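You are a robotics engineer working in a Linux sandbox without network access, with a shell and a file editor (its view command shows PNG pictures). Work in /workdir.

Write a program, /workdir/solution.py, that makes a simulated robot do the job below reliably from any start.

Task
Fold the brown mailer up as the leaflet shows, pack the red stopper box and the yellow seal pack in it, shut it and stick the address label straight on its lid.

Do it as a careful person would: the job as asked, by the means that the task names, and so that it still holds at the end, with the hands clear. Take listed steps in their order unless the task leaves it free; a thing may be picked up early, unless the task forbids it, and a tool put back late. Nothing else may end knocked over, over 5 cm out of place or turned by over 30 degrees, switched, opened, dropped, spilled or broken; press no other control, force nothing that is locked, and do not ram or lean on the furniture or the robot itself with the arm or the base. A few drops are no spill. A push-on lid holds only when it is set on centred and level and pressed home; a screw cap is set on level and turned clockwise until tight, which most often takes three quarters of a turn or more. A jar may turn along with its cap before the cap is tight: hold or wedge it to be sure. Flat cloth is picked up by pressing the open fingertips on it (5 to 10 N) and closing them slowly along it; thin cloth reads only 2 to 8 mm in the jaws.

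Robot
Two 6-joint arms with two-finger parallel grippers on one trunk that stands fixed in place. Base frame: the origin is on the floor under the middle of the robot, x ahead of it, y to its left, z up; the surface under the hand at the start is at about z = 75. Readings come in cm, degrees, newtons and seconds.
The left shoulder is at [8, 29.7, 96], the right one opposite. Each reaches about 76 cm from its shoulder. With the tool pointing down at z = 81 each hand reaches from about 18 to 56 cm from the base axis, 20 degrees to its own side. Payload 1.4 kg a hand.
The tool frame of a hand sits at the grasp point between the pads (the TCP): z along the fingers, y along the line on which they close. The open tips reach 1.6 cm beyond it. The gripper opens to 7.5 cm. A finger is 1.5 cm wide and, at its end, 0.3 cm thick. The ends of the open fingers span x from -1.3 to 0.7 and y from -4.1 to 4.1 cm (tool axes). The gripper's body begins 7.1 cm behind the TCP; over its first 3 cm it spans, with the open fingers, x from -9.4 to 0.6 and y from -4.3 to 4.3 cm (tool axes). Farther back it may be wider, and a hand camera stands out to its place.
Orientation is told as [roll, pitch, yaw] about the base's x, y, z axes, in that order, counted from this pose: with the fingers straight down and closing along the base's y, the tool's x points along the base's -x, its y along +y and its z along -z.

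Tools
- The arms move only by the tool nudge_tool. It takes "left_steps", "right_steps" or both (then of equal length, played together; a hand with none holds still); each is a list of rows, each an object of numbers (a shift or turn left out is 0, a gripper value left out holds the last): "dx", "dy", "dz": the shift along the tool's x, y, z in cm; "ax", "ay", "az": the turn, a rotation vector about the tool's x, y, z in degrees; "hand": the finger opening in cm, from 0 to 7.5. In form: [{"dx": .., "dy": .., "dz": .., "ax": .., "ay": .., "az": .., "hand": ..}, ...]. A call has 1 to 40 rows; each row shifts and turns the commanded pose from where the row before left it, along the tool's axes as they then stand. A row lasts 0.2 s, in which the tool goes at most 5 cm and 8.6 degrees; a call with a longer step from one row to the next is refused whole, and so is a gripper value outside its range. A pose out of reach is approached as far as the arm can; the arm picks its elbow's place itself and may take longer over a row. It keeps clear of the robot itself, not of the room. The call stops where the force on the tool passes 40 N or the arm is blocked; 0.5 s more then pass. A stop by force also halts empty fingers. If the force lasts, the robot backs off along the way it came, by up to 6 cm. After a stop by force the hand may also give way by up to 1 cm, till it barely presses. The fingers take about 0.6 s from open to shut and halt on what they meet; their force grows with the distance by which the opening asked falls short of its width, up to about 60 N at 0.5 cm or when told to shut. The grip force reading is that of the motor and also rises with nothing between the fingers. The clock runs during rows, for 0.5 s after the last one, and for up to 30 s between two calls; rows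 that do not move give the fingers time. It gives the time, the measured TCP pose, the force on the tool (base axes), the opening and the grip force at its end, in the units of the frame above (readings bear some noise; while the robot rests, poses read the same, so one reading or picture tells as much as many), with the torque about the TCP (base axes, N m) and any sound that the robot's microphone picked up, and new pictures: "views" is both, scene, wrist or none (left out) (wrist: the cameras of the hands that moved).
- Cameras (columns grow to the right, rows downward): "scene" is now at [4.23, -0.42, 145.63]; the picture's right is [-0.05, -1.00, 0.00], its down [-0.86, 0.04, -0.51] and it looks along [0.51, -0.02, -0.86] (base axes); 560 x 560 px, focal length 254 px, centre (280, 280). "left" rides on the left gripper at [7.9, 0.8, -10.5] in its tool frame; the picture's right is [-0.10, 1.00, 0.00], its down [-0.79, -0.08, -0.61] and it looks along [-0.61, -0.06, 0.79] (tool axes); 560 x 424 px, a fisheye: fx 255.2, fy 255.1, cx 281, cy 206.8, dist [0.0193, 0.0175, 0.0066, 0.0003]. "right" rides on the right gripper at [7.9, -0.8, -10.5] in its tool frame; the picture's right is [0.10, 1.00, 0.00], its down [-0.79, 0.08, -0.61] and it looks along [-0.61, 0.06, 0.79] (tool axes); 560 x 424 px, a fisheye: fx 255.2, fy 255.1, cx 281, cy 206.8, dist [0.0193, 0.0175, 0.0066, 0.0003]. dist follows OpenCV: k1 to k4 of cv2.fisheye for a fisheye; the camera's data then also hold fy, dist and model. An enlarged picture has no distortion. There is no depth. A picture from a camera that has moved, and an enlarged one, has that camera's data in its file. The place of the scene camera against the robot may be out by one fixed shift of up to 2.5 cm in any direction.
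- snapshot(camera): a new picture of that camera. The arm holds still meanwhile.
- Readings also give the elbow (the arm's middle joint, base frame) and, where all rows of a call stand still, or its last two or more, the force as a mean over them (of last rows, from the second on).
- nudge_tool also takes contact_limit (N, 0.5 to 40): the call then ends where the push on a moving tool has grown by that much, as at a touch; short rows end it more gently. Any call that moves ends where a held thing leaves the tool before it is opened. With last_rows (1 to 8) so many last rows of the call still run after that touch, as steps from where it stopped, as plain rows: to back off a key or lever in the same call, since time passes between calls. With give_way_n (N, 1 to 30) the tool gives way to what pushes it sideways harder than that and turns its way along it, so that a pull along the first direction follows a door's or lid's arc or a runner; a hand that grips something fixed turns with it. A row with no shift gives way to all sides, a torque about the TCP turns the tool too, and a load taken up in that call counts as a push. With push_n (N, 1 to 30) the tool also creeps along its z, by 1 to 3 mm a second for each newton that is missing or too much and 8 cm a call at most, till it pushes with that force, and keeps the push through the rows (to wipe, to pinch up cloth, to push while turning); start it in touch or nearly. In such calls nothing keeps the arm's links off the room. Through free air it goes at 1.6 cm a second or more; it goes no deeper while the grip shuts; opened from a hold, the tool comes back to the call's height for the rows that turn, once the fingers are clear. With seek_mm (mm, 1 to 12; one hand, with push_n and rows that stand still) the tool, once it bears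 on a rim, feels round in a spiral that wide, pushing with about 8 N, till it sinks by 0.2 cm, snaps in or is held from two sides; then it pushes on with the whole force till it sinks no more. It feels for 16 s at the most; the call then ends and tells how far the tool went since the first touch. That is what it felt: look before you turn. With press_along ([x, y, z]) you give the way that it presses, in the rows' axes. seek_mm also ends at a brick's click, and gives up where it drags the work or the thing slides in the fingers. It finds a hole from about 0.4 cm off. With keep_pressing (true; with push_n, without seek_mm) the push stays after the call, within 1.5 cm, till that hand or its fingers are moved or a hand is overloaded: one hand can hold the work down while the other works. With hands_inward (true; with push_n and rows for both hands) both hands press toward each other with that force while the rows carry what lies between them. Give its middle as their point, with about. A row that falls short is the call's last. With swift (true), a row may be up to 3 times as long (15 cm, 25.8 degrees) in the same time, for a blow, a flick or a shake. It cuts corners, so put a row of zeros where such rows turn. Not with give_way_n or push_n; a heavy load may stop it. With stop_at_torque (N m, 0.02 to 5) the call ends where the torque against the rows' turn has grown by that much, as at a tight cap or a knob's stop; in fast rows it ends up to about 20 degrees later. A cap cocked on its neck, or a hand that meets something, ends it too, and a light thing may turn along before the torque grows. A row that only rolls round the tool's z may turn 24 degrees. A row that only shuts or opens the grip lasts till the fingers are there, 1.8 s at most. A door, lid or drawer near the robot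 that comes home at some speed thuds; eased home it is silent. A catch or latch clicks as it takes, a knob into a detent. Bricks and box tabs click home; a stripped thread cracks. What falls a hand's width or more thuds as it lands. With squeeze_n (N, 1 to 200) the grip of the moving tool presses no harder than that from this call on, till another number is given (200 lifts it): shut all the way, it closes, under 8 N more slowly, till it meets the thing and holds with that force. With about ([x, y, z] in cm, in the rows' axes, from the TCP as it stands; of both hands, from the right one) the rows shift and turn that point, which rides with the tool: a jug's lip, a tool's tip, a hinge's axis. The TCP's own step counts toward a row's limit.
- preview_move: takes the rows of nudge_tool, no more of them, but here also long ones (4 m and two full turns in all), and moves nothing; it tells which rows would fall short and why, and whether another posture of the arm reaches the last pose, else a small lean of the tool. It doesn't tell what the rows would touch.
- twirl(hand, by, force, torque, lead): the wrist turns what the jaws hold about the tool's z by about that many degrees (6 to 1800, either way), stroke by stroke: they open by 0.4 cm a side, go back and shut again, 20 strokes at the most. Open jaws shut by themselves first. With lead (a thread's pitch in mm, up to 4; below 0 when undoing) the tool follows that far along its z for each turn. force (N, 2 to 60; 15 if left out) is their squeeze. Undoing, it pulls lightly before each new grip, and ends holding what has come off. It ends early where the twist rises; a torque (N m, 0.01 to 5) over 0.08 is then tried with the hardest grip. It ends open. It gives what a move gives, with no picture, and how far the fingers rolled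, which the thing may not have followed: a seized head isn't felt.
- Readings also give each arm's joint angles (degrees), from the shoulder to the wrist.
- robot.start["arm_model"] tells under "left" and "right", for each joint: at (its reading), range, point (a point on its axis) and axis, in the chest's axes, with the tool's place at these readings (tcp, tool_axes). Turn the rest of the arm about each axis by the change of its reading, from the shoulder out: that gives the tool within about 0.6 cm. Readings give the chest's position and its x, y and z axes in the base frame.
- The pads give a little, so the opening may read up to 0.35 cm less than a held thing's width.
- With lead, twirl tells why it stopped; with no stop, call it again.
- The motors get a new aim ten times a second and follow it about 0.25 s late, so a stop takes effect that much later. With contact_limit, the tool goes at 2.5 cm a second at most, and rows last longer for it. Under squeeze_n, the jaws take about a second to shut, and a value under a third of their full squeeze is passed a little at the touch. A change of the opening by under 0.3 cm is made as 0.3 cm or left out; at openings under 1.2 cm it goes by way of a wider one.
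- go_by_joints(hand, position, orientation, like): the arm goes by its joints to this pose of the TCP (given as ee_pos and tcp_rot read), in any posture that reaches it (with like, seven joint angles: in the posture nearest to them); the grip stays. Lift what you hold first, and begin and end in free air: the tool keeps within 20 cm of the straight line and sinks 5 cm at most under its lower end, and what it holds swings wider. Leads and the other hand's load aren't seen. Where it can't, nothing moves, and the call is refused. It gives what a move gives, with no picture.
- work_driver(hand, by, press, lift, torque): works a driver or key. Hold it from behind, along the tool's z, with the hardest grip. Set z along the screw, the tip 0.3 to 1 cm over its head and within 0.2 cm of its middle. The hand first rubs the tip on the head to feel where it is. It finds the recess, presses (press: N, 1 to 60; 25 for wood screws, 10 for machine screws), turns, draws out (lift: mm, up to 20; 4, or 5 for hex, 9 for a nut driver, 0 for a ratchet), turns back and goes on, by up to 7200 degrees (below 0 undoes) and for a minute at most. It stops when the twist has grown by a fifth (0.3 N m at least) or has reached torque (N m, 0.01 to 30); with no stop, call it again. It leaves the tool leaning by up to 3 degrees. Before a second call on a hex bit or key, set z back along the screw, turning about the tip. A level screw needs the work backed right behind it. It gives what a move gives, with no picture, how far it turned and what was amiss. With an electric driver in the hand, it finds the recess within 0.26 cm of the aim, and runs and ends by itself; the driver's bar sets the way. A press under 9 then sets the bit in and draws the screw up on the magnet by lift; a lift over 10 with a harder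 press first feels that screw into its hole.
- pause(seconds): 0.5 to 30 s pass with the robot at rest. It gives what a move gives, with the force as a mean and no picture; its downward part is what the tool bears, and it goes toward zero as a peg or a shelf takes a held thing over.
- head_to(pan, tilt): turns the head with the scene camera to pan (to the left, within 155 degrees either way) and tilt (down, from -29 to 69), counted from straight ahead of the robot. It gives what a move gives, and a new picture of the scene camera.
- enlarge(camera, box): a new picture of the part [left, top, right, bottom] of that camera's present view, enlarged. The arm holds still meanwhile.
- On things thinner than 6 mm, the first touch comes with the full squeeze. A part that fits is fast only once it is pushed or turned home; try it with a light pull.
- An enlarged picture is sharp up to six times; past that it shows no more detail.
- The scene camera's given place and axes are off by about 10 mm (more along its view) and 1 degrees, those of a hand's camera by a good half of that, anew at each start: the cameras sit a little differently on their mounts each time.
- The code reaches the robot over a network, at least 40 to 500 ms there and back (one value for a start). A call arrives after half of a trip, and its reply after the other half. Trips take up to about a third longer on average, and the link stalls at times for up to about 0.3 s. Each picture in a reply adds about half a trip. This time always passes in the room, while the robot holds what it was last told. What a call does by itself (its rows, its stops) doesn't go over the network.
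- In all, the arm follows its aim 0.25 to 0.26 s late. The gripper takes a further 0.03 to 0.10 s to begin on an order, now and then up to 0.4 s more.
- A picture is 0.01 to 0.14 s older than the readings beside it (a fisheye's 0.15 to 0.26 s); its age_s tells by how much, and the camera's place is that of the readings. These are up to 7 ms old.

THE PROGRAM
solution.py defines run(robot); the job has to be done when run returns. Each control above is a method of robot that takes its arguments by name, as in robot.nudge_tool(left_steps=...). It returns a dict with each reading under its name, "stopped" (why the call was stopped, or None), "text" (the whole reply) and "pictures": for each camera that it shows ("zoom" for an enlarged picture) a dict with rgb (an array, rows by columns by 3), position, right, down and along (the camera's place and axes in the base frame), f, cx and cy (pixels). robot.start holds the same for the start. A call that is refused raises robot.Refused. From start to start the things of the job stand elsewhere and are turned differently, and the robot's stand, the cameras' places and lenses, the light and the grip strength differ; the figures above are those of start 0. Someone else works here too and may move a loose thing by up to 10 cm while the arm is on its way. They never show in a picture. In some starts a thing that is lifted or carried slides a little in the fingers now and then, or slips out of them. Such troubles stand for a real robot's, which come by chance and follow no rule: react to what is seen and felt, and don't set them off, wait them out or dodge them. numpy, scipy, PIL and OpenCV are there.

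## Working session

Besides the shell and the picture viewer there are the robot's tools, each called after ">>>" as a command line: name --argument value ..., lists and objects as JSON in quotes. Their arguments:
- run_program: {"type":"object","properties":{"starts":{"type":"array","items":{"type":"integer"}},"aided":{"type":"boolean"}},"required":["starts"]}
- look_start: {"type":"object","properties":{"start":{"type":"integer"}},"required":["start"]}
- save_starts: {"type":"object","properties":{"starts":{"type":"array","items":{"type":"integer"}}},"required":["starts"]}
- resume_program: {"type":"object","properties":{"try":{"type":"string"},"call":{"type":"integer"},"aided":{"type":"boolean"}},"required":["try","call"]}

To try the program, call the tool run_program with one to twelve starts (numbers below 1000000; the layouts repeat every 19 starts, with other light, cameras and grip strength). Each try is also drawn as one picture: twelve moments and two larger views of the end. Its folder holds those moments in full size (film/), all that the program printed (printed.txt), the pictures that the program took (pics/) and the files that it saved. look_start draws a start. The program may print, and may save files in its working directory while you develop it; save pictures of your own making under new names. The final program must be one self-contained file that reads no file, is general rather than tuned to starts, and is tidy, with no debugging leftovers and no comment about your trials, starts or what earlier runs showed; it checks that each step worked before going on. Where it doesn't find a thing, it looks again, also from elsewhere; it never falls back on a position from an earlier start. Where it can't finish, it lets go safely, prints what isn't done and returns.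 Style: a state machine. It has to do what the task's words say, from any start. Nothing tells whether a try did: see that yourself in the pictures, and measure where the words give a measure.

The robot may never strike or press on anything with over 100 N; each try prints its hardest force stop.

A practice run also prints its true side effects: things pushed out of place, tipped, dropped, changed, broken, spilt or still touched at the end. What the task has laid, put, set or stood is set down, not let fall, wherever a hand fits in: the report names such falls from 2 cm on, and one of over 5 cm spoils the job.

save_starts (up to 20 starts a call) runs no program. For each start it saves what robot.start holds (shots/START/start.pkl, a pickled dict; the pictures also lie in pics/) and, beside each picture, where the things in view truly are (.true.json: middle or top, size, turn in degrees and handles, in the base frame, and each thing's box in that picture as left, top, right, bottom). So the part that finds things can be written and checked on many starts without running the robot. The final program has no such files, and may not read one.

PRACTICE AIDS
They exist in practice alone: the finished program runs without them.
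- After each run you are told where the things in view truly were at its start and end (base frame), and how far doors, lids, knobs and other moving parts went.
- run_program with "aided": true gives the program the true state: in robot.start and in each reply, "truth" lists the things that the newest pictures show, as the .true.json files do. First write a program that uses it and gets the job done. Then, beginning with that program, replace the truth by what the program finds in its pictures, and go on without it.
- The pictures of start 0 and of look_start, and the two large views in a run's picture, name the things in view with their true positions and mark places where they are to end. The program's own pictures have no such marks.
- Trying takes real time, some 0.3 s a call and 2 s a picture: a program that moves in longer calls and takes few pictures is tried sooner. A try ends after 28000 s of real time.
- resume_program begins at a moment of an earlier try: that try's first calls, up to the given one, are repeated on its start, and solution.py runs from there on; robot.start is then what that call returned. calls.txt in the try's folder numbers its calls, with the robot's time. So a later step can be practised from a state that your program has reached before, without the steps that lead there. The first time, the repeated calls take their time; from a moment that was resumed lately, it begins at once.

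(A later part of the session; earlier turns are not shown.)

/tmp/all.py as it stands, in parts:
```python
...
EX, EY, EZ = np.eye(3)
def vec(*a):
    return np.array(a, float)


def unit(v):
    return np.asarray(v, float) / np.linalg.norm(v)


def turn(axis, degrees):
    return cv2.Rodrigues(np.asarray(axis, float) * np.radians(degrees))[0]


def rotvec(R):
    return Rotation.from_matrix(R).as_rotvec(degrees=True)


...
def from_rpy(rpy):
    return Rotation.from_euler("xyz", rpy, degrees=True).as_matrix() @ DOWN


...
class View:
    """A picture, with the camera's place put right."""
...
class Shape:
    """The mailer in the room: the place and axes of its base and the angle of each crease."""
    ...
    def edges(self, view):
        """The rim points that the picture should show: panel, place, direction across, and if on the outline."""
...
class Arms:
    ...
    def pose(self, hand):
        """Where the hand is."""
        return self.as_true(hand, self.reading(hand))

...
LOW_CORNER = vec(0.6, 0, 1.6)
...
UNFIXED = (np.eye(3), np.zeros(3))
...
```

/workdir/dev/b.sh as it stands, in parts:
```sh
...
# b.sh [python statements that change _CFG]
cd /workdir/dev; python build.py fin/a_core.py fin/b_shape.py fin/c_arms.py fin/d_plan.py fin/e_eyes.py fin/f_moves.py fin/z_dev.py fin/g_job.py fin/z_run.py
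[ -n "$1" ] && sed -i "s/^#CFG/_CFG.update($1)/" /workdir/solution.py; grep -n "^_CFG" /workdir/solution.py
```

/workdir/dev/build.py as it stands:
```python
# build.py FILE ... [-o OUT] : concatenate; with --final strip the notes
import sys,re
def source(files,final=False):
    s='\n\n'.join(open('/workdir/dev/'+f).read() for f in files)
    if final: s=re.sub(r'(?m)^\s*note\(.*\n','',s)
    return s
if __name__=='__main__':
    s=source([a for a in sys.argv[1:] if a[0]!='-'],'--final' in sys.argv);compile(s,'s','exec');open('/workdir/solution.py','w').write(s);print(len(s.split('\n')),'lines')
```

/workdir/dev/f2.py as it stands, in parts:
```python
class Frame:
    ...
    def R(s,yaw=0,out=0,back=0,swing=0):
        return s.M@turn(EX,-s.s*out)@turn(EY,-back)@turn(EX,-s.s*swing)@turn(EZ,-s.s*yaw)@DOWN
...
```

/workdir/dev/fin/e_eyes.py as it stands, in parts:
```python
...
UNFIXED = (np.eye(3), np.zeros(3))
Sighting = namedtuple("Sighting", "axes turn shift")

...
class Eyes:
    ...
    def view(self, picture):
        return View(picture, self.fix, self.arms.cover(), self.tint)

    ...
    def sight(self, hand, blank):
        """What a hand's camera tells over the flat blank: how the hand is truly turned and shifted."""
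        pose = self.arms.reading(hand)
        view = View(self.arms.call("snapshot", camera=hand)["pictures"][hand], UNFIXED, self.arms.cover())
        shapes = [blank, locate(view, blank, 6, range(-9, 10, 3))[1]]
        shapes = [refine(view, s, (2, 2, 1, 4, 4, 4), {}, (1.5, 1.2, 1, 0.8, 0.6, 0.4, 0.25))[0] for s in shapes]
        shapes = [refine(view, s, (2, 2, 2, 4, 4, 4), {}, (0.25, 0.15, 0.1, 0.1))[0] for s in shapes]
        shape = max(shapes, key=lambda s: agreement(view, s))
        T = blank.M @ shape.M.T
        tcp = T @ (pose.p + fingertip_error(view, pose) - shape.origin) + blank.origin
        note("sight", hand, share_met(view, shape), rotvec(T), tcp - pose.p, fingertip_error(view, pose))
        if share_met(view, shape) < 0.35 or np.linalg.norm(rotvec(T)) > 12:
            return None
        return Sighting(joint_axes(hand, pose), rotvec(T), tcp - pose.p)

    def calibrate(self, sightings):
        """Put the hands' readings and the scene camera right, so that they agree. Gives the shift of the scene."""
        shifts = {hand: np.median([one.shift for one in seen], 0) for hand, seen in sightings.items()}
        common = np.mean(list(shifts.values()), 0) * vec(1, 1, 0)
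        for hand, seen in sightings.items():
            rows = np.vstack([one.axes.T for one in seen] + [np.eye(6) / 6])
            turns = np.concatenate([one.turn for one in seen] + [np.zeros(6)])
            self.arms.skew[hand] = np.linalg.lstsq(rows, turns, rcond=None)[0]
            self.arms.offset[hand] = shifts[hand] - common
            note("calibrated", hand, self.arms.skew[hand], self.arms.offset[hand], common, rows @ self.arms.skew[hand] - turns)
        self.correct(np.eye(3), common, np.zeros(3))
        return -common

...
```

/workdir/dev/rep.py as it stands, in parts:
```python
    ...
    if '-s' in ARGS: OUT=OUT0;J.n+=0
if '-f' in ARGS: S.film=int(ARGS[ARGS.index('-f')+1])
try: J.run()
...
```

```bash
cd /workdir/runs; grep -v '   \. ' 039_start1/log.txt | cut -c1-170 | sed -n '14,48p'; echo ....; grep -n '' 039_start14/log.txt | sed -n '/== fold_back_ears 1/,$p' | grep -v item | sed -n '28,60p' | cut -c1-150
```

```text
19   look 0.90 [43.6,11.7,32.2]
19 calibrated left [1.3,1.2,1.2,1.2,1.3,1.3] [-0.1,0.3,-1.0] [1.2,1.5,-0.0] [-0.4,0.1,0.2,0.6,0.3,-0.1,-0.4,-0.4,-0.0,0.2,0.2,0.2,0.2,0.2,0.2]
19 calibrated right [-2.2,0.4,0.4,0.4,-0.9,-0.9] [0.1,-0.3,-0.4] [1.2,1.5,-0.0] [0.0,0.1,0.1,0.2,-0.2,-0.0,-0.3,-0.0,0.0,-0.4,0.1,0.1,0.1,-0.1,-0.2]
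21 label 1.02 [56.5,-28.7,-24.0] 0.97
23 item yellow seal pack [56.0,44.3,-6.7] 1.80 1.00
25 item red stopper box [39.0,43.9,-78.3] 2.80 1.01
25 stations [43.0,4.0,0.0] [37.0,0.0,0.0] [44.0,5.0,0.0] [39.0,0.0,0.0] [44.0,5.0,0.0]
25 == fold_back_ears 1 t 50.60
28   look 0.90 [42.5,10.2,32.2] left back ear 2 right back ear 2
28 shove (('back', 1), ('front', -1)) [35.0,2.0,0.0]
29 item yellow seal pack [56.1,44.3,-6.7] 1.80 1.00
30 item red stopper box [39.0,43.9,-78.2] 2.80 1.01
33   look 0.91 [42.5,10.2,32.2]
37 == fold_back_ears 2 t 78.00
40   T M [36.8,2.5,75.2] 2.0 0
40   look 0.83 [36.6,2.5,2.2] left back ear 2 right back ear 1
41 item yellow seal pack [56.1,44.3,-6.7] 1.80 1.00
42 item red stopper box [39.0,43.9,-78.2] 2.80 1.00
44   look 0.83 [36.6,2.5,2.2]
47   look 0.83 [36.6,2.5,2.2]
52   T Lbear 9
52   look 0.84 [36.6,2.5,2.1] left back ear 11
56 == fold_back_ears 3 t 122.10
59   T M [36.8,2.5,75.1] 2.0 0
59   look 0.82 [36.5,2.5,2.1] left back ear 12 right back ear 2
60 item yellow seal pack [56.1,44.3,-6.7] 1.80 1.00
61 item red stopper box [39.0,43.9,-78.2] 2.80 1.00
63   look 0.84 [36.6,2.5,2.2]
66   T M [36.8,2.5,75.2] 2.0 0
66   look 0.83 [36.6,2.5,2.2]
70 == fold_back_ears 4 t 157.00
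73   look 0.82 [36.5,2.5,2.1] left back ear 12 right back ear 2
74 item yellow seal pack [56.1,44.3,-6.7] 1.80 1.00
75 item red stopper box [39.0,43.9,-78.2] 2.80 1.01
77   look 0.84 [36.6,2.5,2.2]
....
60:50    . l t103 tip [34.1,35.1,76.8] F [-2.1,-1.1,3.4] o 5.46
61:51    . l t104 tip [34.1,35.1,76.8] F [0.1,-0.1,2.7] o 7.45
62:52    . l t106 tip [34.0,35.2,81.9] F [-0.3,-0.5,-1.8] o 7.45
63:53    . l t109 tip [22.1,40.2,99.0] F [0.8,-0.3,-1.2] o 0.00
64:54    . r t113 tip [36.8,-7.3,84.6] F [-0.9,-0.3,-0.4] o 0.00
65:55   T red st [34.5,35.0,76.4] -151.0 0
66:55   look 0.82 [29.3,-0.6,-6.6]
67:56    . r t115 tip [37.1,-7.1,77.3] F [-0.1,0.5,1.3] o 0.00
68:57    . r t118 tip [36.8,-7.6,75.3] F [2.3,-0.3,13.2] o 0.00
69:58   T M [29.6,-0.4,75.2] -7.0 0
70:58   look 0.80 [29.3,-0.6,-6.5]
71:59    . l t123 tip [39.5,11.1,77.8] F [0.1,-0.1,1.2] o 7.48
72:60    . l t127 tip [38.9,7.3,76.4] F [-0.9,0.9,-0.3] o 7.48
73:61    . l t130 tip [39.4,5.4,78.0] F [2.8,-2.5,0.2] o 7.48
74:62    . l t133 tip [39.9,15.7,80.0] F [-1.2,-0.4,-0.2] o 0.00
75:63   look 0.82 [29.3,-0.6,-6.5] left back ear 3
76:64    . l t136 tip [39.3,11.1,77.8] F [-0.5,-0.3,0.7] o 7.50
77:65    . l t140 tip [39.1,6.3,76.7] F [-0.5,0.1,0.9] o 7.50
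78:66    . l t143 tip [39.4,4.7,77.8] F [0.4,-0.6,0.2] o 7.50
79:67    . l t146 tip [39.9,15.7,80.0] F [-2.3,-0.3,0.8] o 0.00
80:68   T M [29.5,-0.4,75.2] -7.0 0
81:68   look 0.81 [29.3,-0.6,-6.5] left back ear 3
82:69    . l t149 tip [39.5,11.1,77.8] F [0.0,0.1,0.7] o 7.50
83:70    . l t153 tip [39.0,5.5,76.9] F [-0.8,0.8,0.0] o 7.50
84:71    . l t156 tip [39.4,3.7,77.6] F [0.2,-0.1,0.4] o 7.50
85:72    . l t160 tip [39.9,15.7,79.9] F [0.1,-0.3,-0.1] o 0.00
86:73   look 0.82 [29.3,-0.6,-6.5] left back ear 3
87:73 TROUBLE the left back ear did not come up
88:74    . r t162 tip [36.8,-7.4,75.6] F [1.1,0.0,2.1] o 0.00
89:75    . r t163 tip [36.8,-7.4,75.6] F [0.2,-0.1,1.9] o 0.00
90:76    . r t166 tip [36.0,-8.5,83.9] F [2.3,1.4,-1.2] o 0.00
91:77    . l t167 tip [39.9,15.6,79.9] F [0.2,0.0,-0.1] o 0.00
92:78    . l t168 tip [39.9,15.6,79.9] F [-0.6,0.2,-0.2] o 0.00
```

```bash
cat /tmp/r4.txt | sed -n '16,200p' | cut -c1-260
```

```text
       touched: left fingera|left_back_ear 9, left fingerb|left_back_ear 9
   == fold_back_ears 3 t 61.7 #4
     look [34.1,2.2,0.0] tilt 0 Lbear 92 Rbear -0
     look [34.1,2.2,0.0] tilt 0 
     look [34.1,2.2,0.0] tilt 0 
     look [34.1,2.2,0.0] tilt 0 Rbear 15
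       touched: left fingerb|left_back_ear 0, back_wall|left fingera 16, right fingera|table 15, right fingera|right_back_ear 5
   == fold_back_ears 4 t 99.9 #5
     look [34.1,2.2,0.0] tilt 0 Lbear 92 Rbear 92
       touched: 
   == raise_front_wall 1 t 107.7 #6
     look [34.1,2.2,0.0] tilt 0 fwall -0
     look [34.1,2.2,0.0] tilt 0 
     look [43.0,2.1,0.0] tilt 0 
     look [45.4,2.1,1.0] tilt 0 fwall 6
Trouble in raise_front_wall: the finger did not get under the front wall
   TROUBLE the finger did not get under the front wall
       touched: left fingera|left_back_ear 10, left fingerb|left_back_ear 9, front_wall|right fingera 2, blank|left fingera 20
   == raise_front_wall 2 t 154.5 #7
     look [45.4,2.1,1.0] tilt 0 fwall -0
     look [45.4,2.1,1.0] tilt 0 
     look [43.1,2.2,0.0] tilt 0 
     look [45.3,2.1,1.0] tilt 0 fwall 6
Trouble in raise_front_wall: the finger did not get under the front wall
   TROUBLE the finger did not get under the front wall
       touched: left fingera|left_back_ear 14, left fingerb|left_back_ear 17, front_wall|right fingera 2, blank|left fingera 20
   == raise_front_wall 3 t 200.5 #8
     look [45.3,2.1,1.0] tilt 0 fwall -0
     look [45.3,2.1,1.0] tilt 0 
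     look [43.2,2.2,0.0] tilt 0 
     look [45.3,2.1,1.0] tilt 0 fwall 7
Trouble in raise_front_wall: the finger did not get under the front wall
   TROUBLE the finger did not get under the front wall
touched left fingera|left_back_ear 20, left fingerb|left_back_ear 17, front_wall|right fingera 2, front_wall|right fingerb 0, blank|left fingera 20
```

```bash
cd /workdir/runs; for d in 039_start{1,2,3,6,7,8,9,11,14}; do echo $d $(grep -m2 calibrated $d/log.txt | awk '{print $3,$4,$5}'); grep -E '^[0-9]+ +sight' $d/log.txt | head -6 | awk '{printf "%s%s ",$6,$7}'; echo; grep -E '   \. . .*tip \[[0-9.]+,[-0-9.]+,7[456]\.' $d/log.txt | grep -E 'o (0.00|7.[45])' | head -9 | awk '{printf "   %s %s %s %s;",$3,$6,$8,$10}'; echo; done; grep -n "def back_ear" -A32 ../dev/f2.py | cut -c1-220
```

```text
039_start1 left [1.3,1.2,1.2,1.2,1.3,1.3] [-0.1,0.3,-1.0] right [-2.2,0.4,0.4,0.4,-0.9,-0.9] [0.1,-0.3,-0.4]
[1.5,1.8,-1.4][0.2,0.5,-0.0] [1.1,2.8,-0.9][-0.2,0.4,0.2] [0.8,1.7,-1.0][0.4,-0.1,0.1] [1.3,1.2,-0.4][0.5,-0.2,0.5] [1.3,0.9,-0.0][0.4,-0.4,0.4] [0.7,1.4,-0.4][-0.0,0.4,0.6] 
   l [40.9,25.7,75.1] [-0.6,2.1,-0.8] 0.00;   r [44.7,-7.6,75.0] [-4.0,-8.3,3.9] 0.00;   l [43.4,17.4,75.1] [-3.0,3.1,2.6] 0.00;   r [29.4,-13.1,75.1] [4.3,-0.8,2.7] 0.00;   r [45.0,-2.7,75.2] [0.5,0.6,14.8] 0.00;   l [44.7,13.1,76.1] [-0.1,4.9,1.5] 7.49;   l [44.7,8.2,76.3] [-2.2,0.5,0.8] 0.00;   r [45.1,-2.8,75.2] [-0.1,-0.5,14.6] 0.00;   l [44.8,8.2,76.3] [0.5,0.0,1.0] 0.00;
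039_start2 left [-1.8,1.0,1.0,1.0,-0.9,-1.5] [0.1,0.1,-0.9] right [1.5,-0.6,-0.6,-0.6,0.6,-0.9] [-0.1,-0.1,-0.1]
[2.4,0.4,-1.3][-0.4,-0.4,-0.2] [1.9,0.9,-0.6][-0.0,-0.5,-0.3] [1.4,-0.3,-0.9][-0.4,0.3,-0.5] [1.5,0.3,-0.1][-0.3,-0.7,-0.7] [1.6,0.1,-0.3][-1.0,-0.2,-0.2] [1.7,0.5,0.1][1.2,-0.2,-0.2] 
   l [38.5,31.9,76.7] [1.2,1.2,-0.8] 7.47;   r [47.7,-5.3,76.8] [-0.3,0.4,0.6] 0.00;   r [47.1,-5.7,75.1] [-1.5,-0.7,14.9] 0.00;   l [52.0,10.2,76.1] [-0.5,5.1,2.5] 7.50;   l [50.7,5.0,76.4] [1.3,0.0,1.4] 0.00;   l [43.1,8.1,75.3] [-0.4,-0.4,13.9] 0.00;   r [43.5,-8.6,75.7] [-1.7,-5.5,2.4] 7.50;   r [43.9,-14.6,76.4] [-0.6,-0.3,1.3] 0.00;   r [43.6,-3.1,76.0] [0.8,0.9,3.4] 0.00;
039_start3 left [0.4,-0.5,-0.5,-0.5,0.4,2.4] [-0.1,0.2,0.9] right [-0.2,-0.5,-0.5,-0.5,-0.7,2.9] [0.1,-0.2,0.0]
[-1.8,-1.1,1.2][-0.3,0.1,-0.3] [-0.9,-2.1,0.9][-0.4,-0.1,-0.2] [-0.8,-0.4,0.8][0.4,0.1,-0.1] [-0.7,-1.6,0.1][0.4,-1.0,-0.0] [-0.6,-1.6,0.0][-0.5,-0.9,0.3] [-1.1,-1.4,0.0][0.8,0.4,0.6] 
   l [54.7,26.6,75.2] [-1.9,0.7,1.2] 7.49;   l [54.6,26.6,75.0] [-1.1,0.7,2.8] 7.49;   l [56.6,28.8,75.1] [0.5,-0.7,0.5] 7.49;   l [64.0,2.3,76.3] [-1.6,1.0,0.4] 0.00;   r [25.0,0.8,76.6] [0.7,0.4,1.0] 0.00;   l [62.9,2.2,75.0] [6.1,1.5,4.9] 0.00;   r [25.8,0.9,75.1] [-8.4,-5.5,6.7] 0.00;   l [36.2,17.8,75.0] [9.6,7.5,11.0] 0.00;   r [38.9,-16.0,75.2] [-3.9,-5.5,8.0] 0.00;
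039_start6 left [1.0,0.2,0.2,0.2,0.2,1.1] [0.5,-0.3,-1.0] right [-1.9,-0.9,-0.9,-0.9,0.2,-2.2] [-0.5,0.3,0.0]
[1.2,-1.5,-1.0][0.1,0.2,-0.0] [0.8,-0.2,-1.4][-0.0,0.1,0.1] [0.0,-2.1,-0.9][0.2,-0.1,0.1] [0.1,-0.8,0.0][0.2,-0.4,0.0] [-0.1,-0.9,-0.2][-0.2,-0.5,0.2] [-0.3,-0.3,0.1][0.4,0.2,0.4] 
   r [47.3,-2.9,76.8] [-3.6,-1.0,0.6] 0.00;   r [47.3,-3.3,75.1] [-2.0,-1.1,14.8] 0.00;   l [45.8,12.1,76.3] [-0.2,0.5,-0.1] 7.50;   l [45.9,11.1,76.6] [-0.9,0.5,-0.2] 7.44;   l [46.1,10.0,76.7] [-3.2,0.6,-0.1] 7.44;   r [47.4,-3.1,75.3] [-1.6,-0.3,0.9] 0.00;   r [47.3,-3.0,75.3] [-0.3,0.0,1.3] 0.00;   r [47.5,-2.9,76.9] [0.5,0.4,-1.3] 0.00;   r [47.3,-3.2,75.1] [-1.5,-1.6,14.7] 0.00;
039_start7 left [-0.0,-1.2,-1.2,-1.2,0.9,1.4] [-0.0,-0.1,0.4] right [1.4,-0.3,-0.3,-0.3,2.5,-1.1] [0.0,0.1,0.1]
[0.6,0.1,0.4][0.3,0.3,0.2] [0.8,-0.1,0.3][0.1,0.4,0.2] [0.5,-0.0,0.4][0.1,-0.2,0.3] [0.4,0.2,0.1][-0.1,-0.4,-0.3] [0.6,0.4,0.1][-0.6,-0.2,-0.1] [1.1,0.1,0.3][0.7,-0.0,-0.1] 
   l [64.4,23.9,75.7] [-5.9,1.5,0.4] 7.48;   l [64.4,23.8,75.3] [-1.7,0.6,0.7] 7.48;   l [31.5,26.6,75.5] [-0.3,0.5,0.2] 7.50;   l [29.5,33.5,75.5] [-0.6,0.2,0.1] 7.45;   r [41.7,-8.2,76.7] [-0.3,0.9,1.2] 0.00;   r [41.6,-8.5,75.3] [-0.7,0.9,16.1] 0.00;   l [47.9,9.1,76.6] [0.8,-0.5,-0.1] 7.48;   l [46.9,7.7,75.4] [0.4,5.1,3.8] 7.50;   l [49.4,13.0,75.9] [-0.7,-0.2,1.1] 0.00;
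039_start8 left [2.3,-0.2,-0.2,-0.2,3.7,-0.2] [0.6,0.0,-0.6] right [-1.4,-0.6,-0.6,-0.6,-1.7,0.2] [-0.6,-0.0,0.3]
[1.8,0.2,-0.5][-0.1,0.7,-0.5] [1.8,0.8,-0.7][-0.7,0.3,-0.1] [1.6,-0.2,-0.6][0.9,0.2,-0.3] [0.6,0.0,0.5][0.4,-0.4,0.2] [0.6,0.5,0.2][-0.0,-0.5,0.2] [0.7,0.2,0.3][0.3,0.3,0.4] 
   l [46.8,30.0,76.4] [-1.4,-0.4,0.4] 7.48;   l [50.0,33.5,76.6] [-0.6,0.5,0.4] 7.45;   r [50.8,-24.1,76.2] [2.9,0.1,0.2] 0.00;   l [37.0,9.4,75.1] [-3.1,4.1,3.8] 0.00;   r [50.3,-22.8,75.0] [-1.2,-4.3,6.1] 0.00;   l [42.7,18.2,75.0] [-1.8,2.0,3.5] 0.00;   r [32.9,-14.2,75.1] [7.7,-5.4,7.7] 0.00;   r [47.1,-2.7,76.5] [1.5,0.0,1.0] 0.00;   r [47.0,-2.8,74.9] [-1.2,-0.4,15.6] 0.00;
039_start9 left [1.5,0.2,0.2,0.2,-0.3,-4.1] [0.2,0.0,-0.5] right [-1.0,-0.7,-0.7,-0.7,-0.2,0.4] [-0.2,-0.0,-0.0]
[2.6,0.2,-0.6][-0.1,-0.2,-0.0] [2.3,0.4,-0.5][0.2,-0.3,-0.1] [2.5,-0.5,-0.5][-0.2,0.2,-0.3] [2.2,0.1,0.1][0.1,0.2,0.2] [2.2,0.0,-0.3][0.3,0.1,0.0] [1.8,0.5,-0.0][-0.2,0.1,0.1] 
   l [49.9,29.3,76.5] [0.2,0.7,1.7] 7.50;   l [53.4,32.0,76.5] [-0.3,-0.7,0.0] 7.44;   r [44.4,-5.5,75.1] [-1.1,-0.1,14.3] 0.00;   l [42.8,11.3,75.7] [-2.1,5.0,0.6] 7.50;   l [42.8,16.9,76.9] [0.4,-0.7,-0.3] 0.00;   l [43.6,5.7,76.2] [-0.6,-0.4,1.5] 0.00;   l [43.2,6.2,75.2] [-2.0,0.3,12.3] 0.00;   r [44.8,-10.5,75.6] [0.5,-5.8,1.9] 7.50;   r [45.5,-16.5,76.5] [0.1,-0.4,1.4] 0.00;
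039_start11 left [-0.2,1.2,1.2,1.2,1.0,2.1] [0.0,-0.1,-1.8] right [-2.0,0.1,0.1,0.1,1.9,-0.2] [-0.0,0.1,-0.7]
[3.5,-0.6,-1.9][-0.3,-0.5,-0.1] [2.9,0.9,-1.8][0.1,-0.6,-0.3] [1.9,-0.8,-1.8][-0.3,0.4,-0.6] [2.9,-0.5,-0.7][0.6,-0.1,0.6] [2.9,-1.9,-1.4][0.5,-0.6,0.4] [1.8,-0.0,-0.7][-0.1,0.5,0.7] 
   r [40.0,4.7,75.4] [1.1,0.8,13.5] 0.00;   r [40.0,5.0,75.7] [-0.4,-0.3,0.6] 0.00;   r [40.0,5.0,75.7] [-0.8,-1.1,1.9] 0.00;   r [40.0,4.7,75.4] [0.7,0.2,13.7] 0.00;   r [40.0,5.0,75.7] [-2.6,-2.5,1.9] 0.00;   r [40.0,4.9,75.7] [-0.9,-1.0,-0.1] 0.00;   r [40.0,4.8,75.3] [-1.4,0.6,13.1] 0.00;
039_start14 left [-2.6,0.5,0.5,0.5,-1.9,0.1] [-0.1,-0.1,-0.7] right [0.8,0.1,0.1,0.1,1.3,-2.0] [0.1,0.1,-0.5]
[1.8,-1.7,-0.7][0.1,0.3,-0.1] [1.4,-1.2,-0.8][-0.2,0.1,-0.0] [0.8,-2.3,-0.7][0.3,-0.0,0.0] [1.7,-1.5,-0.5][0.3,-0.2,0.3] [1.5,-1.9,-0.5][0.2,-0.3,0.2] [1.5,-1.2,-0.2][0.0,0.2,0.4] 
   l [49.4,22.1,76.6] [-0.2,1.1,-0.5] 7.48;   l [49.0,22.1,76.3] [0.7,0.4,0.6] 7.48;   l [35.3,30.7,76.6] [-0.2,-0.1,1.1] 7.50;   l [34.1,35.1,76.8] [0.1,-0.1,2.7] 7.45;   r [36.8,-7.6,75.3] [2.3,-0.3,13.2] 0.00;   l [38.9,7.3,76.4] [-0.9,0.9,-0.3] 7.48;   l [39.1,6.3,76.7] [-0.5,0.1,0.9] 7.50;   l [39.0,5.5,76.9] [-0.8,0.8,0.0] 7.50;   r [36.8,-7.4,75.6] [1.1,0.0,2.1] 0.00;
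26:def back_ear(g,h):
27-    f=fr(g,h);k=OTHER[h];U=8.5;b=P_['earback']
28-    press(g,k,U,5.5,(0,15,b))
29-    go(g,h,g.jpath(h,*f.way((U,16.4,9),(0,7,b),7.5,1))+[f.way((U,16.4,1.3),(0,7,b),7.5,1)])
30-    go(g,h,[f.way((U,16.4,0),(0,7,b),7.5,1,(0,0,-3)),f.way((U,15.1,0),(0,7,b),7.5,1,(0,-5,-3))],speed=.5)
31-    W=[]
32-    for a in (7,14,21,28,35,42):
33-        w,z=arc(5.6,a);fw,fz=arc(-5,a,-1)
34-        W.append(f.way((U,9.48+w,z+.3),(0,7-.6*a,b),7.5,1,(0,fw,fz)))
35-    go(g,h,W,speed=.6)
36-    go(g,h,[f.way((U,15.2,5),(0,-15,b),7.5,1),f.way((U,17,6),(0,7,b),7.5,1),f.way((U,17.3,4),(0,35,b),0),f.way((U,16.6,1.2),(0,35,b),0)])
37-    see(g)
38-    W=[f.way((U,16,.3),(0,35,b)),f.way((U,13.7,.4),(0,35,b))]
39-    for a in range(20,171,15):
40-        w,z=arc(4.2,a,.3);fw,fz=arc(0,a,-1.5)
41-        W.append(f.way((U,9.48+w,z+.12),(0,35-max(0,a-110)*.5,b),F=(0,fw,fz)))
42-    W.append(f.way((U,5.5,.8),(0,5,b),F=(0,0,-3)))
43-    go(g,h,W,speed=1);see(g)
44-    go(g,h,[f.way((U,6,3),(0,5,b)),f.way((U,9,5),(0,10,b)),f.way((U,11,9),(0,10,b))],speed=1.5)
45-    rise(g,k,10);see(g)
46-def unpinch(g,h,o=5,dz=7):
47-    p,R=g.pose(h);go(g,h,[(p,R,None),(p,R,o),(p+EZ*dz,R,o)],speed=2)
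48-def carry(g,h,c,yaw=0,speed=1.5):
49-    o,M=g.box;T=turn(EZ,yaw)@M.T;p,R=g.cmd[h];o1=vec(*c,75)
50-    go(g,h,[(o1+T@(p-o),T@R,None)],speed=speed);g.box=(o1,turn(EZ,yaw))
51-def haul(g,h,c,yaw=0):
52-    grip_ear(g,h,0,25);see(g);carry(g,h,c,yaw);see(g)
53-def grip_ear(g,h,a,b):
54-    f=fr(g,h);u,z=arc(4.2,a,-4.0);R=f.R(0,0,b);p=f.p(6.15+u,9.48,z+.12)
55-    go(g,h,g.jpath(h,p+EZ*6,R,4)+[(p,R,4)]);go(g,h,[(p,R,0)],squeeze_n=200)
56-    return g.pose(h)+(a,)
57-def tip_up(g,k,a):
58-    f=fr(g,k);T=turn(f.d(1,0,0),-a*f.s);c=f.p(0,9.8,0);p,R=g.cmd[k]
```

```bash
cd /workdir/dev; cat > /tmp/c1.py <<'E'
exec(open('/workdir/dev/wd.py').read())
import re,ast
for d in sorted(glob.glob('/workdir/runs/03[89]*')):
    L=pickle.load(open(d+'/log.pkl','rb'));txt=open(d+'/log.txt').read().split('\n');S={'left':[],'right':[]}
    for l in txt:
        w=l.split()
        if len(w)>1 and w[1]=='sight' and len(S[w[2]])<3:
            r=L[int(w[0])-1][2];pic=r['pictures'][w[2]];p=vec(*r[w[2]+'_ee_pos']);R=from_rpy(r[w[2]+'_tcp_rot']);dd=unit(p+R@LOW_CORNER-vec(*pic['position']));S[w[2]].append((vec(*eval(w[5])),dd))
        if len(w)>1 and w[1]=='calibrated': break
    look=[eval(l.split()[3]) for l in txt if '  look' in l][0];tr=[t for t in L[3][2]['truth'] if t['name']=='brown mailer'][0]['centre']
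    want=vec(*look[:2])-tr[:2];o=''
    for h in S:
        s=np.array([a for a,b in S[h]]);D=np.array([b for a,b in S[h]])
        A=np.vstack([np.c_[np.eye(3)[:,:2],b] for b in D]);x=np.linalg.lstsq(A,s.ravel(),rcond=None)[0];res=s.ravel()-A@x
        o+=' | %s old %s new %s e %4.1f res %.2f (%.2f)'%(h[0],np.round(np.median(s,0)[:2]-want,1),np.round(x[:2]-want,1),x[2],res.std(),(s-s.mean(0)).std())
    print(d[-7:],o)
E
python /tmp/c1.py; sed -n '/^def front_wall/,/^def front_ear/p' f2.py | cut -c1-200; grep -n "^P_" f2.py
```

```text
start16  | l old [-0.3 -0.1] new [-0.2 -0.1] e -0.3 res 0.16 (0.16) | r old [0.6 0.5] new [0.2 0.3] e  0.6 res 0.21 (0.35)
_start1  | l old [0.3 0.4] new [-0.1  1. ] e  1.3 res 0.28 (0.35) | r old [ 0.5 -0.2] new [ 0.2 -0.3] e  0.4 res 0.18 (0.23)
start11  | l old [0.8 0.3] new [-0.   1.3] e  2.2 res 0.37 (0.58) | r old [0.8 0.4] new [-0.  -0.3] e  1.5 res 0.19 (0.58)
start12  | l old [0.3 0.5] new [-0.   0.8] e  0.7 res 0.15 (0.16) | r old [0.4 0.3] new [0.1 0.3] e  0.2 res 0.21 (0.23)
start14  | l old [0.3 0.1] new [-0.1  0.3] e  1.0 res 0.12 (0.35) | r old [0.4 0.3] new [0.3 0.1] e  0.5 res 0.09 (0.19)
start15  | l old [-0.4  0.9] new [0.1 0.3] e -0.9 res 0.14 (0.39) | r old [ 0.4 -0.4] new [ 0.1 -0.6] e  0.8 res 0.22 (0.35)
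start17  | l old [ 0.1 -0.1] new [ 0.1 -0.1] e -0.1 res 0.13 (0.12) | r old [0.4 0.2] new [-0.   0.1] e  0.5 res 0.16 (0.29)
_start2  | l old [0.4 0.3] new [0.  0.6] e  1.2 res 0.28 (0.40) | r old [0.1 0.2] new [0.  0.2] e  0.2 res 0.12 (0.14)
_start3  | l old [-0.1  0.5] new [0.1 0. ] e -1.4 res 0.19 (0.49) | r old [0.1 0. ] new [-0.  0.] e  0.1 res 0.13 (0.14)
_start6  | l old [ 0.7 -0.3] new [0.  0.4] e  1.6 res 0.08 (0.56) | r old [-0.2  0.4] new [-0.3  0.5] e  0.3 res 0.13 (0.19)
_start7  | l old [-0.1 -0.3] new [ 0.  -0.4] e -0.3 res 0.16 (0.09) | r old [-0.1 -0.1] new [0.1 0. ] e -0.3 res 0.14 (0.19)
_start8  | l old [ 0.9 -0.1] new [0.6 0.2] e  0.8 res 0.12 (0.25) | r old [-0.3 -0.1] new [-0.1  0. ] e -0.4 res 0.14 (0.14)
_start9  | l old [0.3 0.2] new [0.1 0.2] e  0.7 res 0.18 (0.24) | r old [-0.   0.1] new [-0.2  0.1] e  0.3 res 0.14 (0.19)
def front_wall(g,h):
    k=OTHER[h];V=2;t=P_['out'];L=45;f=fr(g,h);keep=g.cmd[k]+(None,);o=7.5;R=(90,0,L,t)
    go(g,h,g.jpath(h,*f.way((-15,V,7),R,o,-1)))
    go(g,k,[about(keep,f.p(13,0,0),turn(g.box[1]@EY,12))],speed=.6,spin=3);see(g);f=fr(g,h)
    go(g,h,[f.way((-14.5,V,1.1),R,o,-1),f.way((-12,V,1.1),R,o,-1),f.way((-10.3,V,1.6),R,o,-1)],speed=1)
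    go(g,k,[keep],speed=.6,spin=3);unpinch(g,k,3,8);see(g)
    press(g,k,2.5,2.5,(25,20,8),F=20);see(g);f=fr(g,h)
    W=[];r=5.5;F=MY*19/r
    for a in range(30,136,15):
        u,z=arc(r,a,.3+1.2*max(0,1-a/75));fu,fz=arc(0,a,-F)
        W.append(f.way((-6.15-u,V,z+.12),R,o,-1,F=(-fu,0,fz)))
    go(g,h,W,speed=1);see(g)
    for N in P_['NN']:
        u,z=arc(6,160,.3);fu,fz=arc(0,160,-N);go(g,h,[f.way((-6.15-u,V,z+.12),R,o,-1,F=(-fu,0,fz))],speed=.6);see(g)
    if P_['hold']: g.call('pause',seconds=P_['hold']);see(g)
    go(g,h,[f.way((u,V,z),R,o,-1) for u,z in ((-1.5,3),(-5,5.5),(-8,8))]+[f.way((-8,V+8,13),(90,t,10),o,-1)],speed=1.5)
    see(g)
def ear_pose(f,e,o,r=3.7,z=3.8,du=0):
    P=f.way((-6.15+du,9.48+r,z),(-90,0,0),o);return about(P,f.p(-6.15,9.48,0),turn(EZ,-f.s*e))
def front_ear(g,h):
277:P_=dict(MT=23,o0=5.6,L1=18,ly=40,sg=75,pv=3,pa=45,al=81,wo=27,E=(160,160),ehold=0,Z=1.7,cb=38,cu=1.5,sq=5,pz=1.2,pF=12,cx=43,earback=4,b0=-2,sb=32,U=-.5,N=4,aim=88,out=20,sx=40,bx=37,bF=4,drag=1.5,NN=(14,22),hold=0,eo=(2.3,2.3),ph=49,lo=40,lv=2,ll=-12,lr=8,Cmax=14,d2=4.4,L2=55,M3=55,A3=65,r2=4.3,V4=4.5,H4=2,C2=2,C3=1.5,V5=5.5,A2=46,M2=30,T2=119,dbg=1,ed2=1.2,th=95,wait=2,ed=2,LA=66,sv=-1.5,tout=20,tv=1,H=3,V=5,TT=(((47,22,12,.35),(48,32,15,.8),(49,42,15,1)),((48,55,12,1),(46,70,10,1)),((45,85,5,1),(44,100,5,1))),d=4.3,OUT=25,TN=3,V2=.5,V3=5,H3=-1.5,tight=.6,follow=.5,L0=32,loose=.2,low=67,by=30,bo=45,bl=3,bv=2,bH=2.5,bV=5,th0=20,wF=2.5,wF2=5,T=118)
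```

```bash
cd /workdir/dev; cat > /tmp/c2.py <<'E'
exec(open('/workdir/dev/wd.py').read())
D=[]
for d in sorted(glob.glob('/workdir/runs/03[89]*')):
    L=pickle.load(open(d+'/log.pkl','rb'));txt=open(d+'/log.txt').read().split('\n');S={'left':[],'right':[]}
    m=[t for t in L[3][2]['truth'] if t['name']=='brown mailer'][0];B=Shape(vec(*m['centre'][:2],75),turn(EZ,m['yaw']+90),{})
    for l in txt:
        w=l.split()
        if len(w)>1 and w[1]=='sight' and len(S[w[2]])<3:
            r=L[int(w[0])-1][2];pic=r['pictures'][w[2]];p=vec(*r[w[2]+'_ee_pos']);R=from_rpy(r[w[2]+'_tcp_rot']);c=vec(*pic['position'])
            V=View(pic,UNFIXED,(np.zeros((1,3)),np.ones(1)),tint=(np.zeros(2),.5));P=B.edges(V)[1];wt=1/((P-c)**2).sum(1);cen=(P*wt[:,None]).sum(0)/wt.sum()
            S[w[2]].append(dict(s=vec(*eval(w[5])),tip=unit(p+R@LOW_CORNER-c),ax=vec(*pic['along']),cen=unit(cen-c),z=EZ,fe=vec(*eval(w[6])),R=R))
        if len(w)>1 and w[1]=='calibrated': break
    look=[eval(l.split()[3]) for l in txt if '  look' in l][0];D.append((vec(*look[:2])-m['centre'][:2],S))
for keys in (['tip'],['ax'],['cen'],['z'],['tip','z'],['cen','z']):
  for zp in ((1,) if len(keys)==1 else (.1,.3,.6)):
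    E={'left':[],'right':[]};RES=[]
    for want,S in D:
        for h in S:
            A=np.vstack([np.c_[np.eye(3)[:,:2],np.array([o[k] for k in keys]).T] for o in S[h]]);b=np.concatenate([o['s'] for o in S[h]])
            if len(keys)>1: A=np.vstack([A,vec(0,0,0,.2/zp)]);b=np.r_[b,0]
            x=np.linalg.lstsq(A,b,rcond=None)[0];RES.append((b-A@x).std());E[h].append(x[:2]-want)
    c=(np.array(E['left'])+E['right'])/2
    print(keys,zp,*['%s mean %s sd %s'%(h,np.round(np.mean(E[h],0),2),np.round(np.std(E[h],0),2)) for h in E],'common',np.round(c.mean(0),2),np.round(c.std(0),2),'res %.2f'%np.mean(RES))
E
python /tmp/c2.py
```

```text
['tip'] 1 left mean [0.04 0.35] sd [0.18 0.46] right mean [0.02 0.03] sd [0.16 0.29] common [0.03 0.19] [0.08 0.22] res 0.17
['ax'] 1 left mean [0.02 0.33] sd [0.18 0.44] right mean [0.   0.03] sd [0.16 0.28] common [0.01 0.18] [0.09 0.21] res 0.18
['cen'] 1 left mean [-0.    0.33] sd [0.19 0.44] right mean [-0.   -0.01] sd [0.14 0.38] common [-0.    0.16] [0.11 0.22] res 0.17
['z'] 1 left mean [0.2  0.21] sd [0.36 0.33] right mean [0.14 0.12] sd [0.23 0.26] common [0.17 0.17] [0.18 0.16] res 0.28
['tip', 'z'] 0.1 left mean [0.05 0.34] sd [0.18 0.44] right mean [0.01 0.02] sd [0.16 0.28] common [0.03 0.18] [0.08 0.22] res 0.16
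['tip', 'z'] 0.3 left mean [0.07 0.32] sd [0.18 0.41] right mean [-0.01  0.  ] sd [0.17 0.27] common [0.03 0.16] [0.09 0.2 ] res 0.14
['tip', 'z'] 0.6 left mean [0.08 0.31] sd [0.19 0.4 ] right mean [-0.01 -0.  ] sd [0.18 0.27] common [0.03 0.16] [0.09 0.19] res 0.14
['cen', 'z'] 0.1 left mean [0.   0.33] sd [0.19 0.43] right mean [-0.02 -0.03] sd [0.15 0.38] common [-0.01  0.15] [0.11 0.21] res 0.16
['cen', 'z'] 0.3 left mean [0.02 0.32] sd [0.19 0.41] right mean [-0.08 -0.06] sd [0.17 0.4 ] common [-0.03  0.13] [0.12 0.21] res 0.14
['cen', 'z'] 0.6 left mean [0.03 0.32] sd [0.19 0.4 ] right mean [-0.1  -0.08] sd [0.19 0.41] common [-0.04  0.12] [0.12 0.2 ] res 0.13
```

```bash
cd /workdir/dev; python - <<'E'
p='fin/e_eyes.py';s=open(p).read()
s=s.replace('namedtuple("Sighting", "axes turn shift")','namedtuple("Sighting", "axes turn shift ray")')
s=s.replace("rotvec(T), tcp - pose.p)\n\n    def calibrate","rotvec(T), tcp - pose.p, unit(pose.p + pose.R @ LOW_CORNER - view.position))\n\n    def calibrate")
s=s.replace('''        shifts = {hand: np.median([one.shift for one in seen], 0) for hand, seen in sightings.items()}
        common = np.mean(list(shifts.values()), 0) * vec(1, 1, 0)
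''','''        shifts = {}
        for hand, seen in sightings.items():
            # The motors tell the height well, so an error in height is the camera's, along its view.
            rows = np.vstack([np.c_[EX, EY, one.ray] for one in seen])
            shifts[hand] = np.linalg.lstsq(rows, np.concatenate([one.shift for one in seen]), rcond=None)[0] * (1, 1, 0)
        common = np.mean(list(shifts.values()), 0)
''')
s=s.replace("self.arms.offset[hand] = shifts[hand] - common","self.arms.offset[hand] = (shifts[hand] - common) / 2")
open(p,'w').write(s)
E
cat > /tmp/fr.py <<'E'
import sys,pickle,cv2,numpy as np
F=pickle.load(open('/tmp/frames%s.pkl'%sys.argv[1],'rb'));print(len(F));F=eval('F[%s]'%sys.argv[2]);c=int(sys.argv[3]) if len(sys.argv)>3 else 4;F=F+[F[0]*0]*(-len(F)%c)
cv2.imwrite('/tmp/a.png',np.vstack([np.hstack(F[i:i+c]) for i in range(0,len(F),c)])[:,:,::-1])
E
sed -i "s/^if '-f' in ARGS/if '-w' in ARGS: S.view=eval('dict(%s)'%ARGS[ARGS.index('-w')+1])\nif '-f' in ARGS/" rep.py
rm -f /tmp/a.png; python rep.py 4 6 -1 -f 6 -w az=270,el=8,size=60 | tail -8; python /tmp/fr.py 4 -34:-18:2
```

```text
   == raise_front_wall 1 t 107.7 #6
     look [34.1,2.2,0.0] tilt 0 fwall -0
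     look [34.1,2.2,0.0] tilt 0 
     look [43.0,2.1,0.0] tilt 0 
     look [45.4,2.1,1.0] tilt 0 fwall 6
Trouble in raise_front_wall: the finger did not get under the front wall
   TROUBLE the finger did not get under the front wall
touched left fingera|left_back_ear 15, left fingerb|left_back_ear 19, front_wall|right fingera 2, blank|left fingera 20
28
```

View /tmp/a.png

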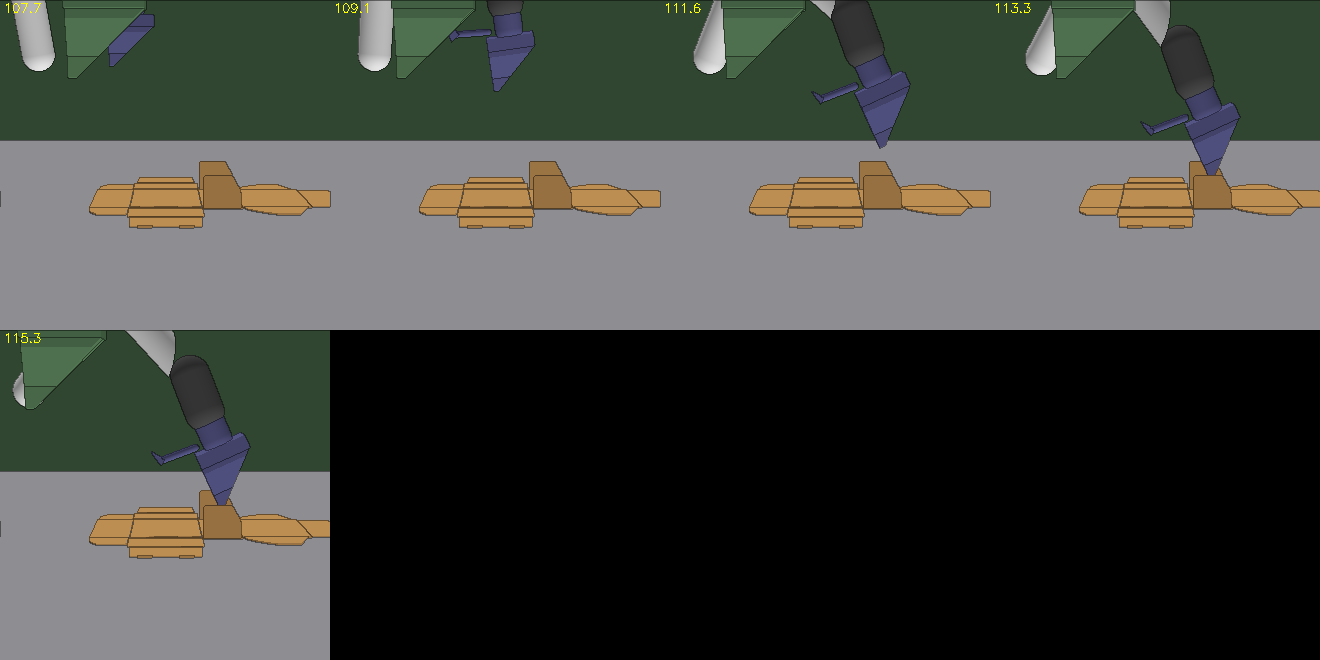

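```bash
cd /workdir/dev; rm -f /tmp/a.png; python /tmp/fr.py 4 12:24
```

```text
28
```

View /tmp/a.png

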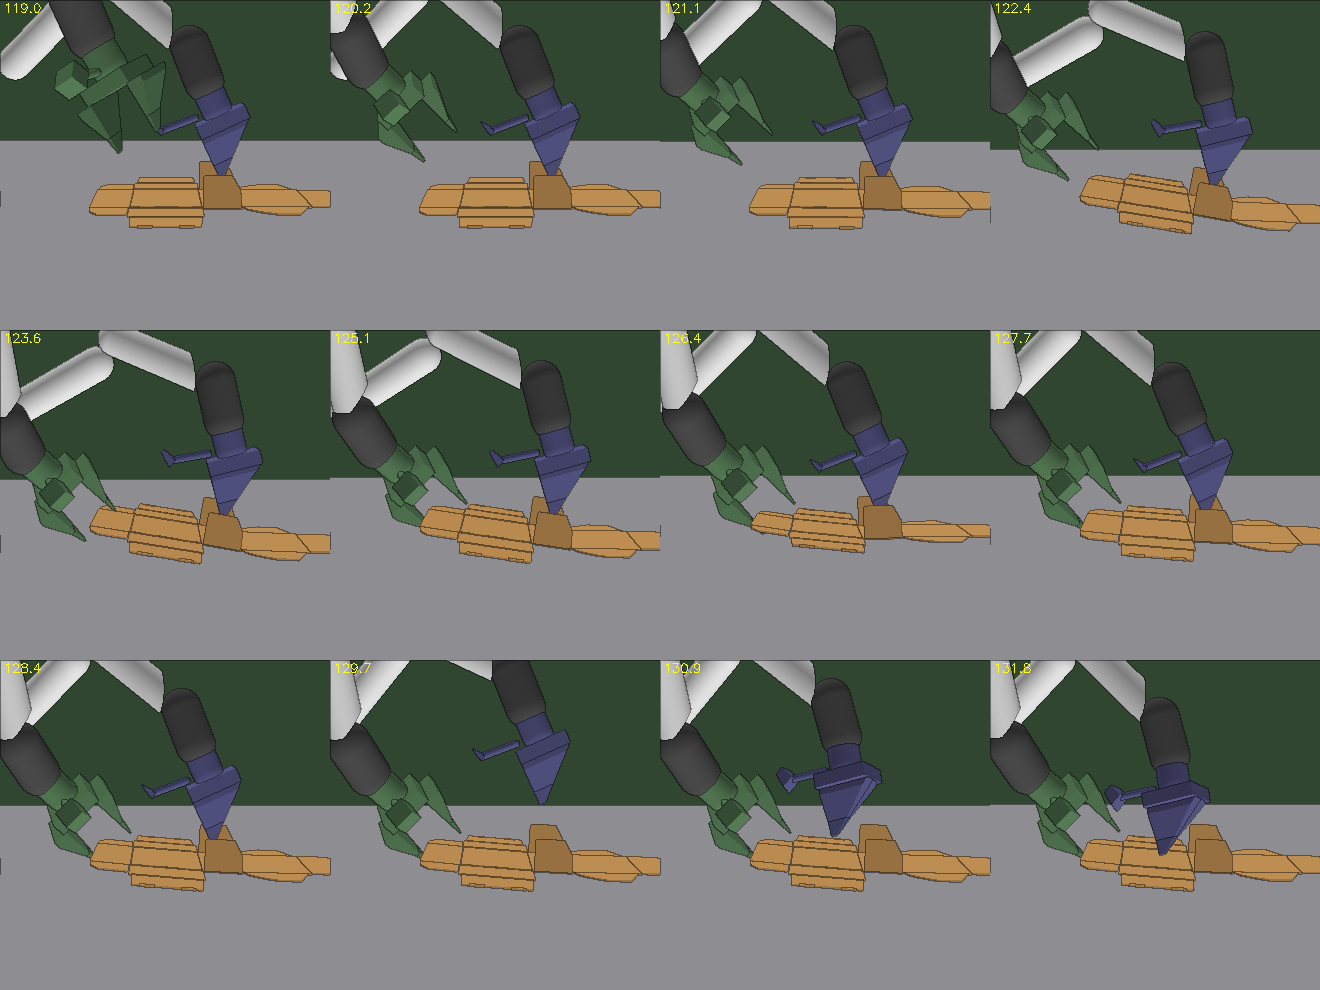

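```bash
cd /workdir/runs; for d in 028_start28 028_start47 028_start9 027_start9; do echo $d; grep -n -B5 -A3 -m1 -E "fwall (1[0-9]|2[0-9]|[5-9])\b|f (1[0-9]|2[0-9]|[5-9])\b" $d/log.txt | cut -c1-170; done
```

```text
028_start28
028_start47
028_start9
027_start9
```

```bash
cd /workdir/runs; grep -v '^ *[0-9]* *\. ' 028_start28/log.txt | sed -n 14,44p | cut -c1-200; cat ../dev/lg.sh
```

```text
12 left t 30.1 at [43.05 11.84 85.02] err [-0.22 -0.03 -0.55] [0.5 0.6 0.1] F [0.4, -0.8, -0.7] o 0.0 room 37
13 right t 32.3 at [44.47 -5.58 86.25] err [-0.22 -0.05 -0.35] [0.3 0.6 0. ] F [-0.4, 0.0, 0.0] o 0.0 room 30
   T 14 M [35.9, -0.1, 75.2] -85.0 0; left back ear 90
15 left t 34.5 at [43.97  6.63 78.43] err [0.23 0.11 0.39] [ 0.1 -0.3  0.1] F [1.9, -0.1, 0.4] o 0.0 room 52
16 left t 37.7 at [43.77  6.81 76.74] err [ 2.8  -2.56  4.39] [-7.1 -5.3  0.4] F [-0.1, -0.3, 14.4] o 0.0 room 54
17 right t 39.6 at [ 45.35 -12.24  78.6 ] err [-0.03 -0.05  0.26] [ 0.4  0.2 -0.1] F [-0.3, 0.2, 0.4] o 7.5 room 42
18 right t 43.0 at [ 44.91 -10.78  77.15] err [-0.03 -2.64  0.32] [-4.6  0.4 -0.8] F [0.0, -4.7, 3.3] o 7.5 room 44
19 right t 45.2 at [44.85 -8.94 79.42] err [-0.24 -2.96  0.96] [-5.7  1.2  0.2] F [-2.8, -6.4, 3.2] o 7.5 room 19
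20 right t 48.0 at [ 45.72 -16.93  77.83] err [-0.06 -0.11  0.32] [-0.3  0.1 -0.3] F [-1.3, -0.1, 1.8] o 0.0 room 50
   T 21 M [35.9, -0.1, 75.2] -85.0 0; left back ear 84; right back ear 15
22 right t 54.4 at [44.53 -4.97 77.44] err [0.14 0.38 0.99] [ 1.2 -0.2  0.1] F [1.2, -0.4, 3.3] o 0.0 room 38
   T 23 M [35.9, 0.0, 75.2] -85.0 0; right back ear 172; left back ear 84
24 right t 57.0 at [ 45.18 -10.64  85.1 ] err [-0.06 -0.04 -0.47] [-0.6  0.5 -0.2] F [0.1, -0.6, -1.2] o 0.0 room 31
25 left t 59.1 at [43.55  6.84 86.34] err [-0.22  0.03 -0.41] [0.  0.9 0. ] F [1.2, 0.6, -0.8] o 0.0 room 36
   T 26 M [35.9, 0.0, 75.2] -85.0 0; right back ear 90; left back ear 84
   T 27 M [35.9, 0.0, 75.2] -85.0 0; right back ear 90; left back ear 84
== stage 1
28 right t 61.9 at [ 30.26 -26.87  93.05] err [0.26 0.13 0.05] [0.3 0.1 0.1] F [2.7, 0.9, -0.4] o 0.0 room 24
   route 4 0 0.1
29 left t 65.0 at [45.39 10.   79.25] err [ 0.01 -0.35  0.13] [-0.2 -0.1 -0.1] F [0.6, 0.2, 1.5] o 4.0 room 67
30 left t 66.0 at [45.46 10.01 79.22] err [ 0.08 -0.34  0.1 ] [-0.2 -0.4 -0.1] F [0.2, 0.1, 0.4] o 0.2 room 67
   T 31 M [35.0, 1.3, 75.2] -90.0 0; left back ear 92; right back ear 90
32 left t 67.9 at [53.02 10.07 79.21] err [-0.36  0.02  0.09] [ 0.3  0.2 -0.3] F [-3.4, 0.9, -0.5] o 0.2 room 56
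   T 33 M [42.4, 1.2, 75.2] -90.0 0; left back ear 92; back wall -1; lid 1; right back ear 90
== stage 2
34 right t 72.4 at [28.85 -1.33 85.97] err [-0.14  0.02  0.26] [ 0.5  0.4 -0.4] F [0.8, 2.5, 0.5] o 7.46 room 36
35 left t 73.8 at [54.57  9.79 79.85] err [ 0.28 -0.26  0.4 ] [ 0.1 -1.4 -0.2] F [-4.6, 2.2, 0.6] o 0.2 room 17
   T 36 M [43.6, 0.9, 77.9] -90.0 10; left back ear 92; back wall -1; lid 10; right back ear 90
37 right t 76.9 at [34.83 -1.73 80.24] err [-0.06 -0.08 -0.07] [ 0.3  0.2 -0.2] F [-1.9, 0.5, -0.2] o 7.46 room 38
38 left t 78.3 at [53.72  9.66 79.32] err [ 0.34 -0.39  0.2 ] [-1.  -0.5 -0.2] F [4.6, -1.5, -0.1] o 0.2 room 57
39 left t 80.3 at [53.63  9.69 86.72] err [-0.09  0.03 -0.6 ] [ 0.1  0.6 -0. ] F [-1.6, 1.8, -0.3] o 3.0 room 42
#!/bin/bash
# lg.sh RUNPREFIX [from-pattern]
f=$(ls -d /workdir/runs/$1* | head -1)/log.txt
sed -n "/${2:-.}/,\$p" $f | sed 's/left /L/g; s/right /R/g; s/front /f/g; s/back /b/g; s/ wall//g; s/  */ /g; s/\[ /[/g; s/, / /g; s/ room.*//'
```

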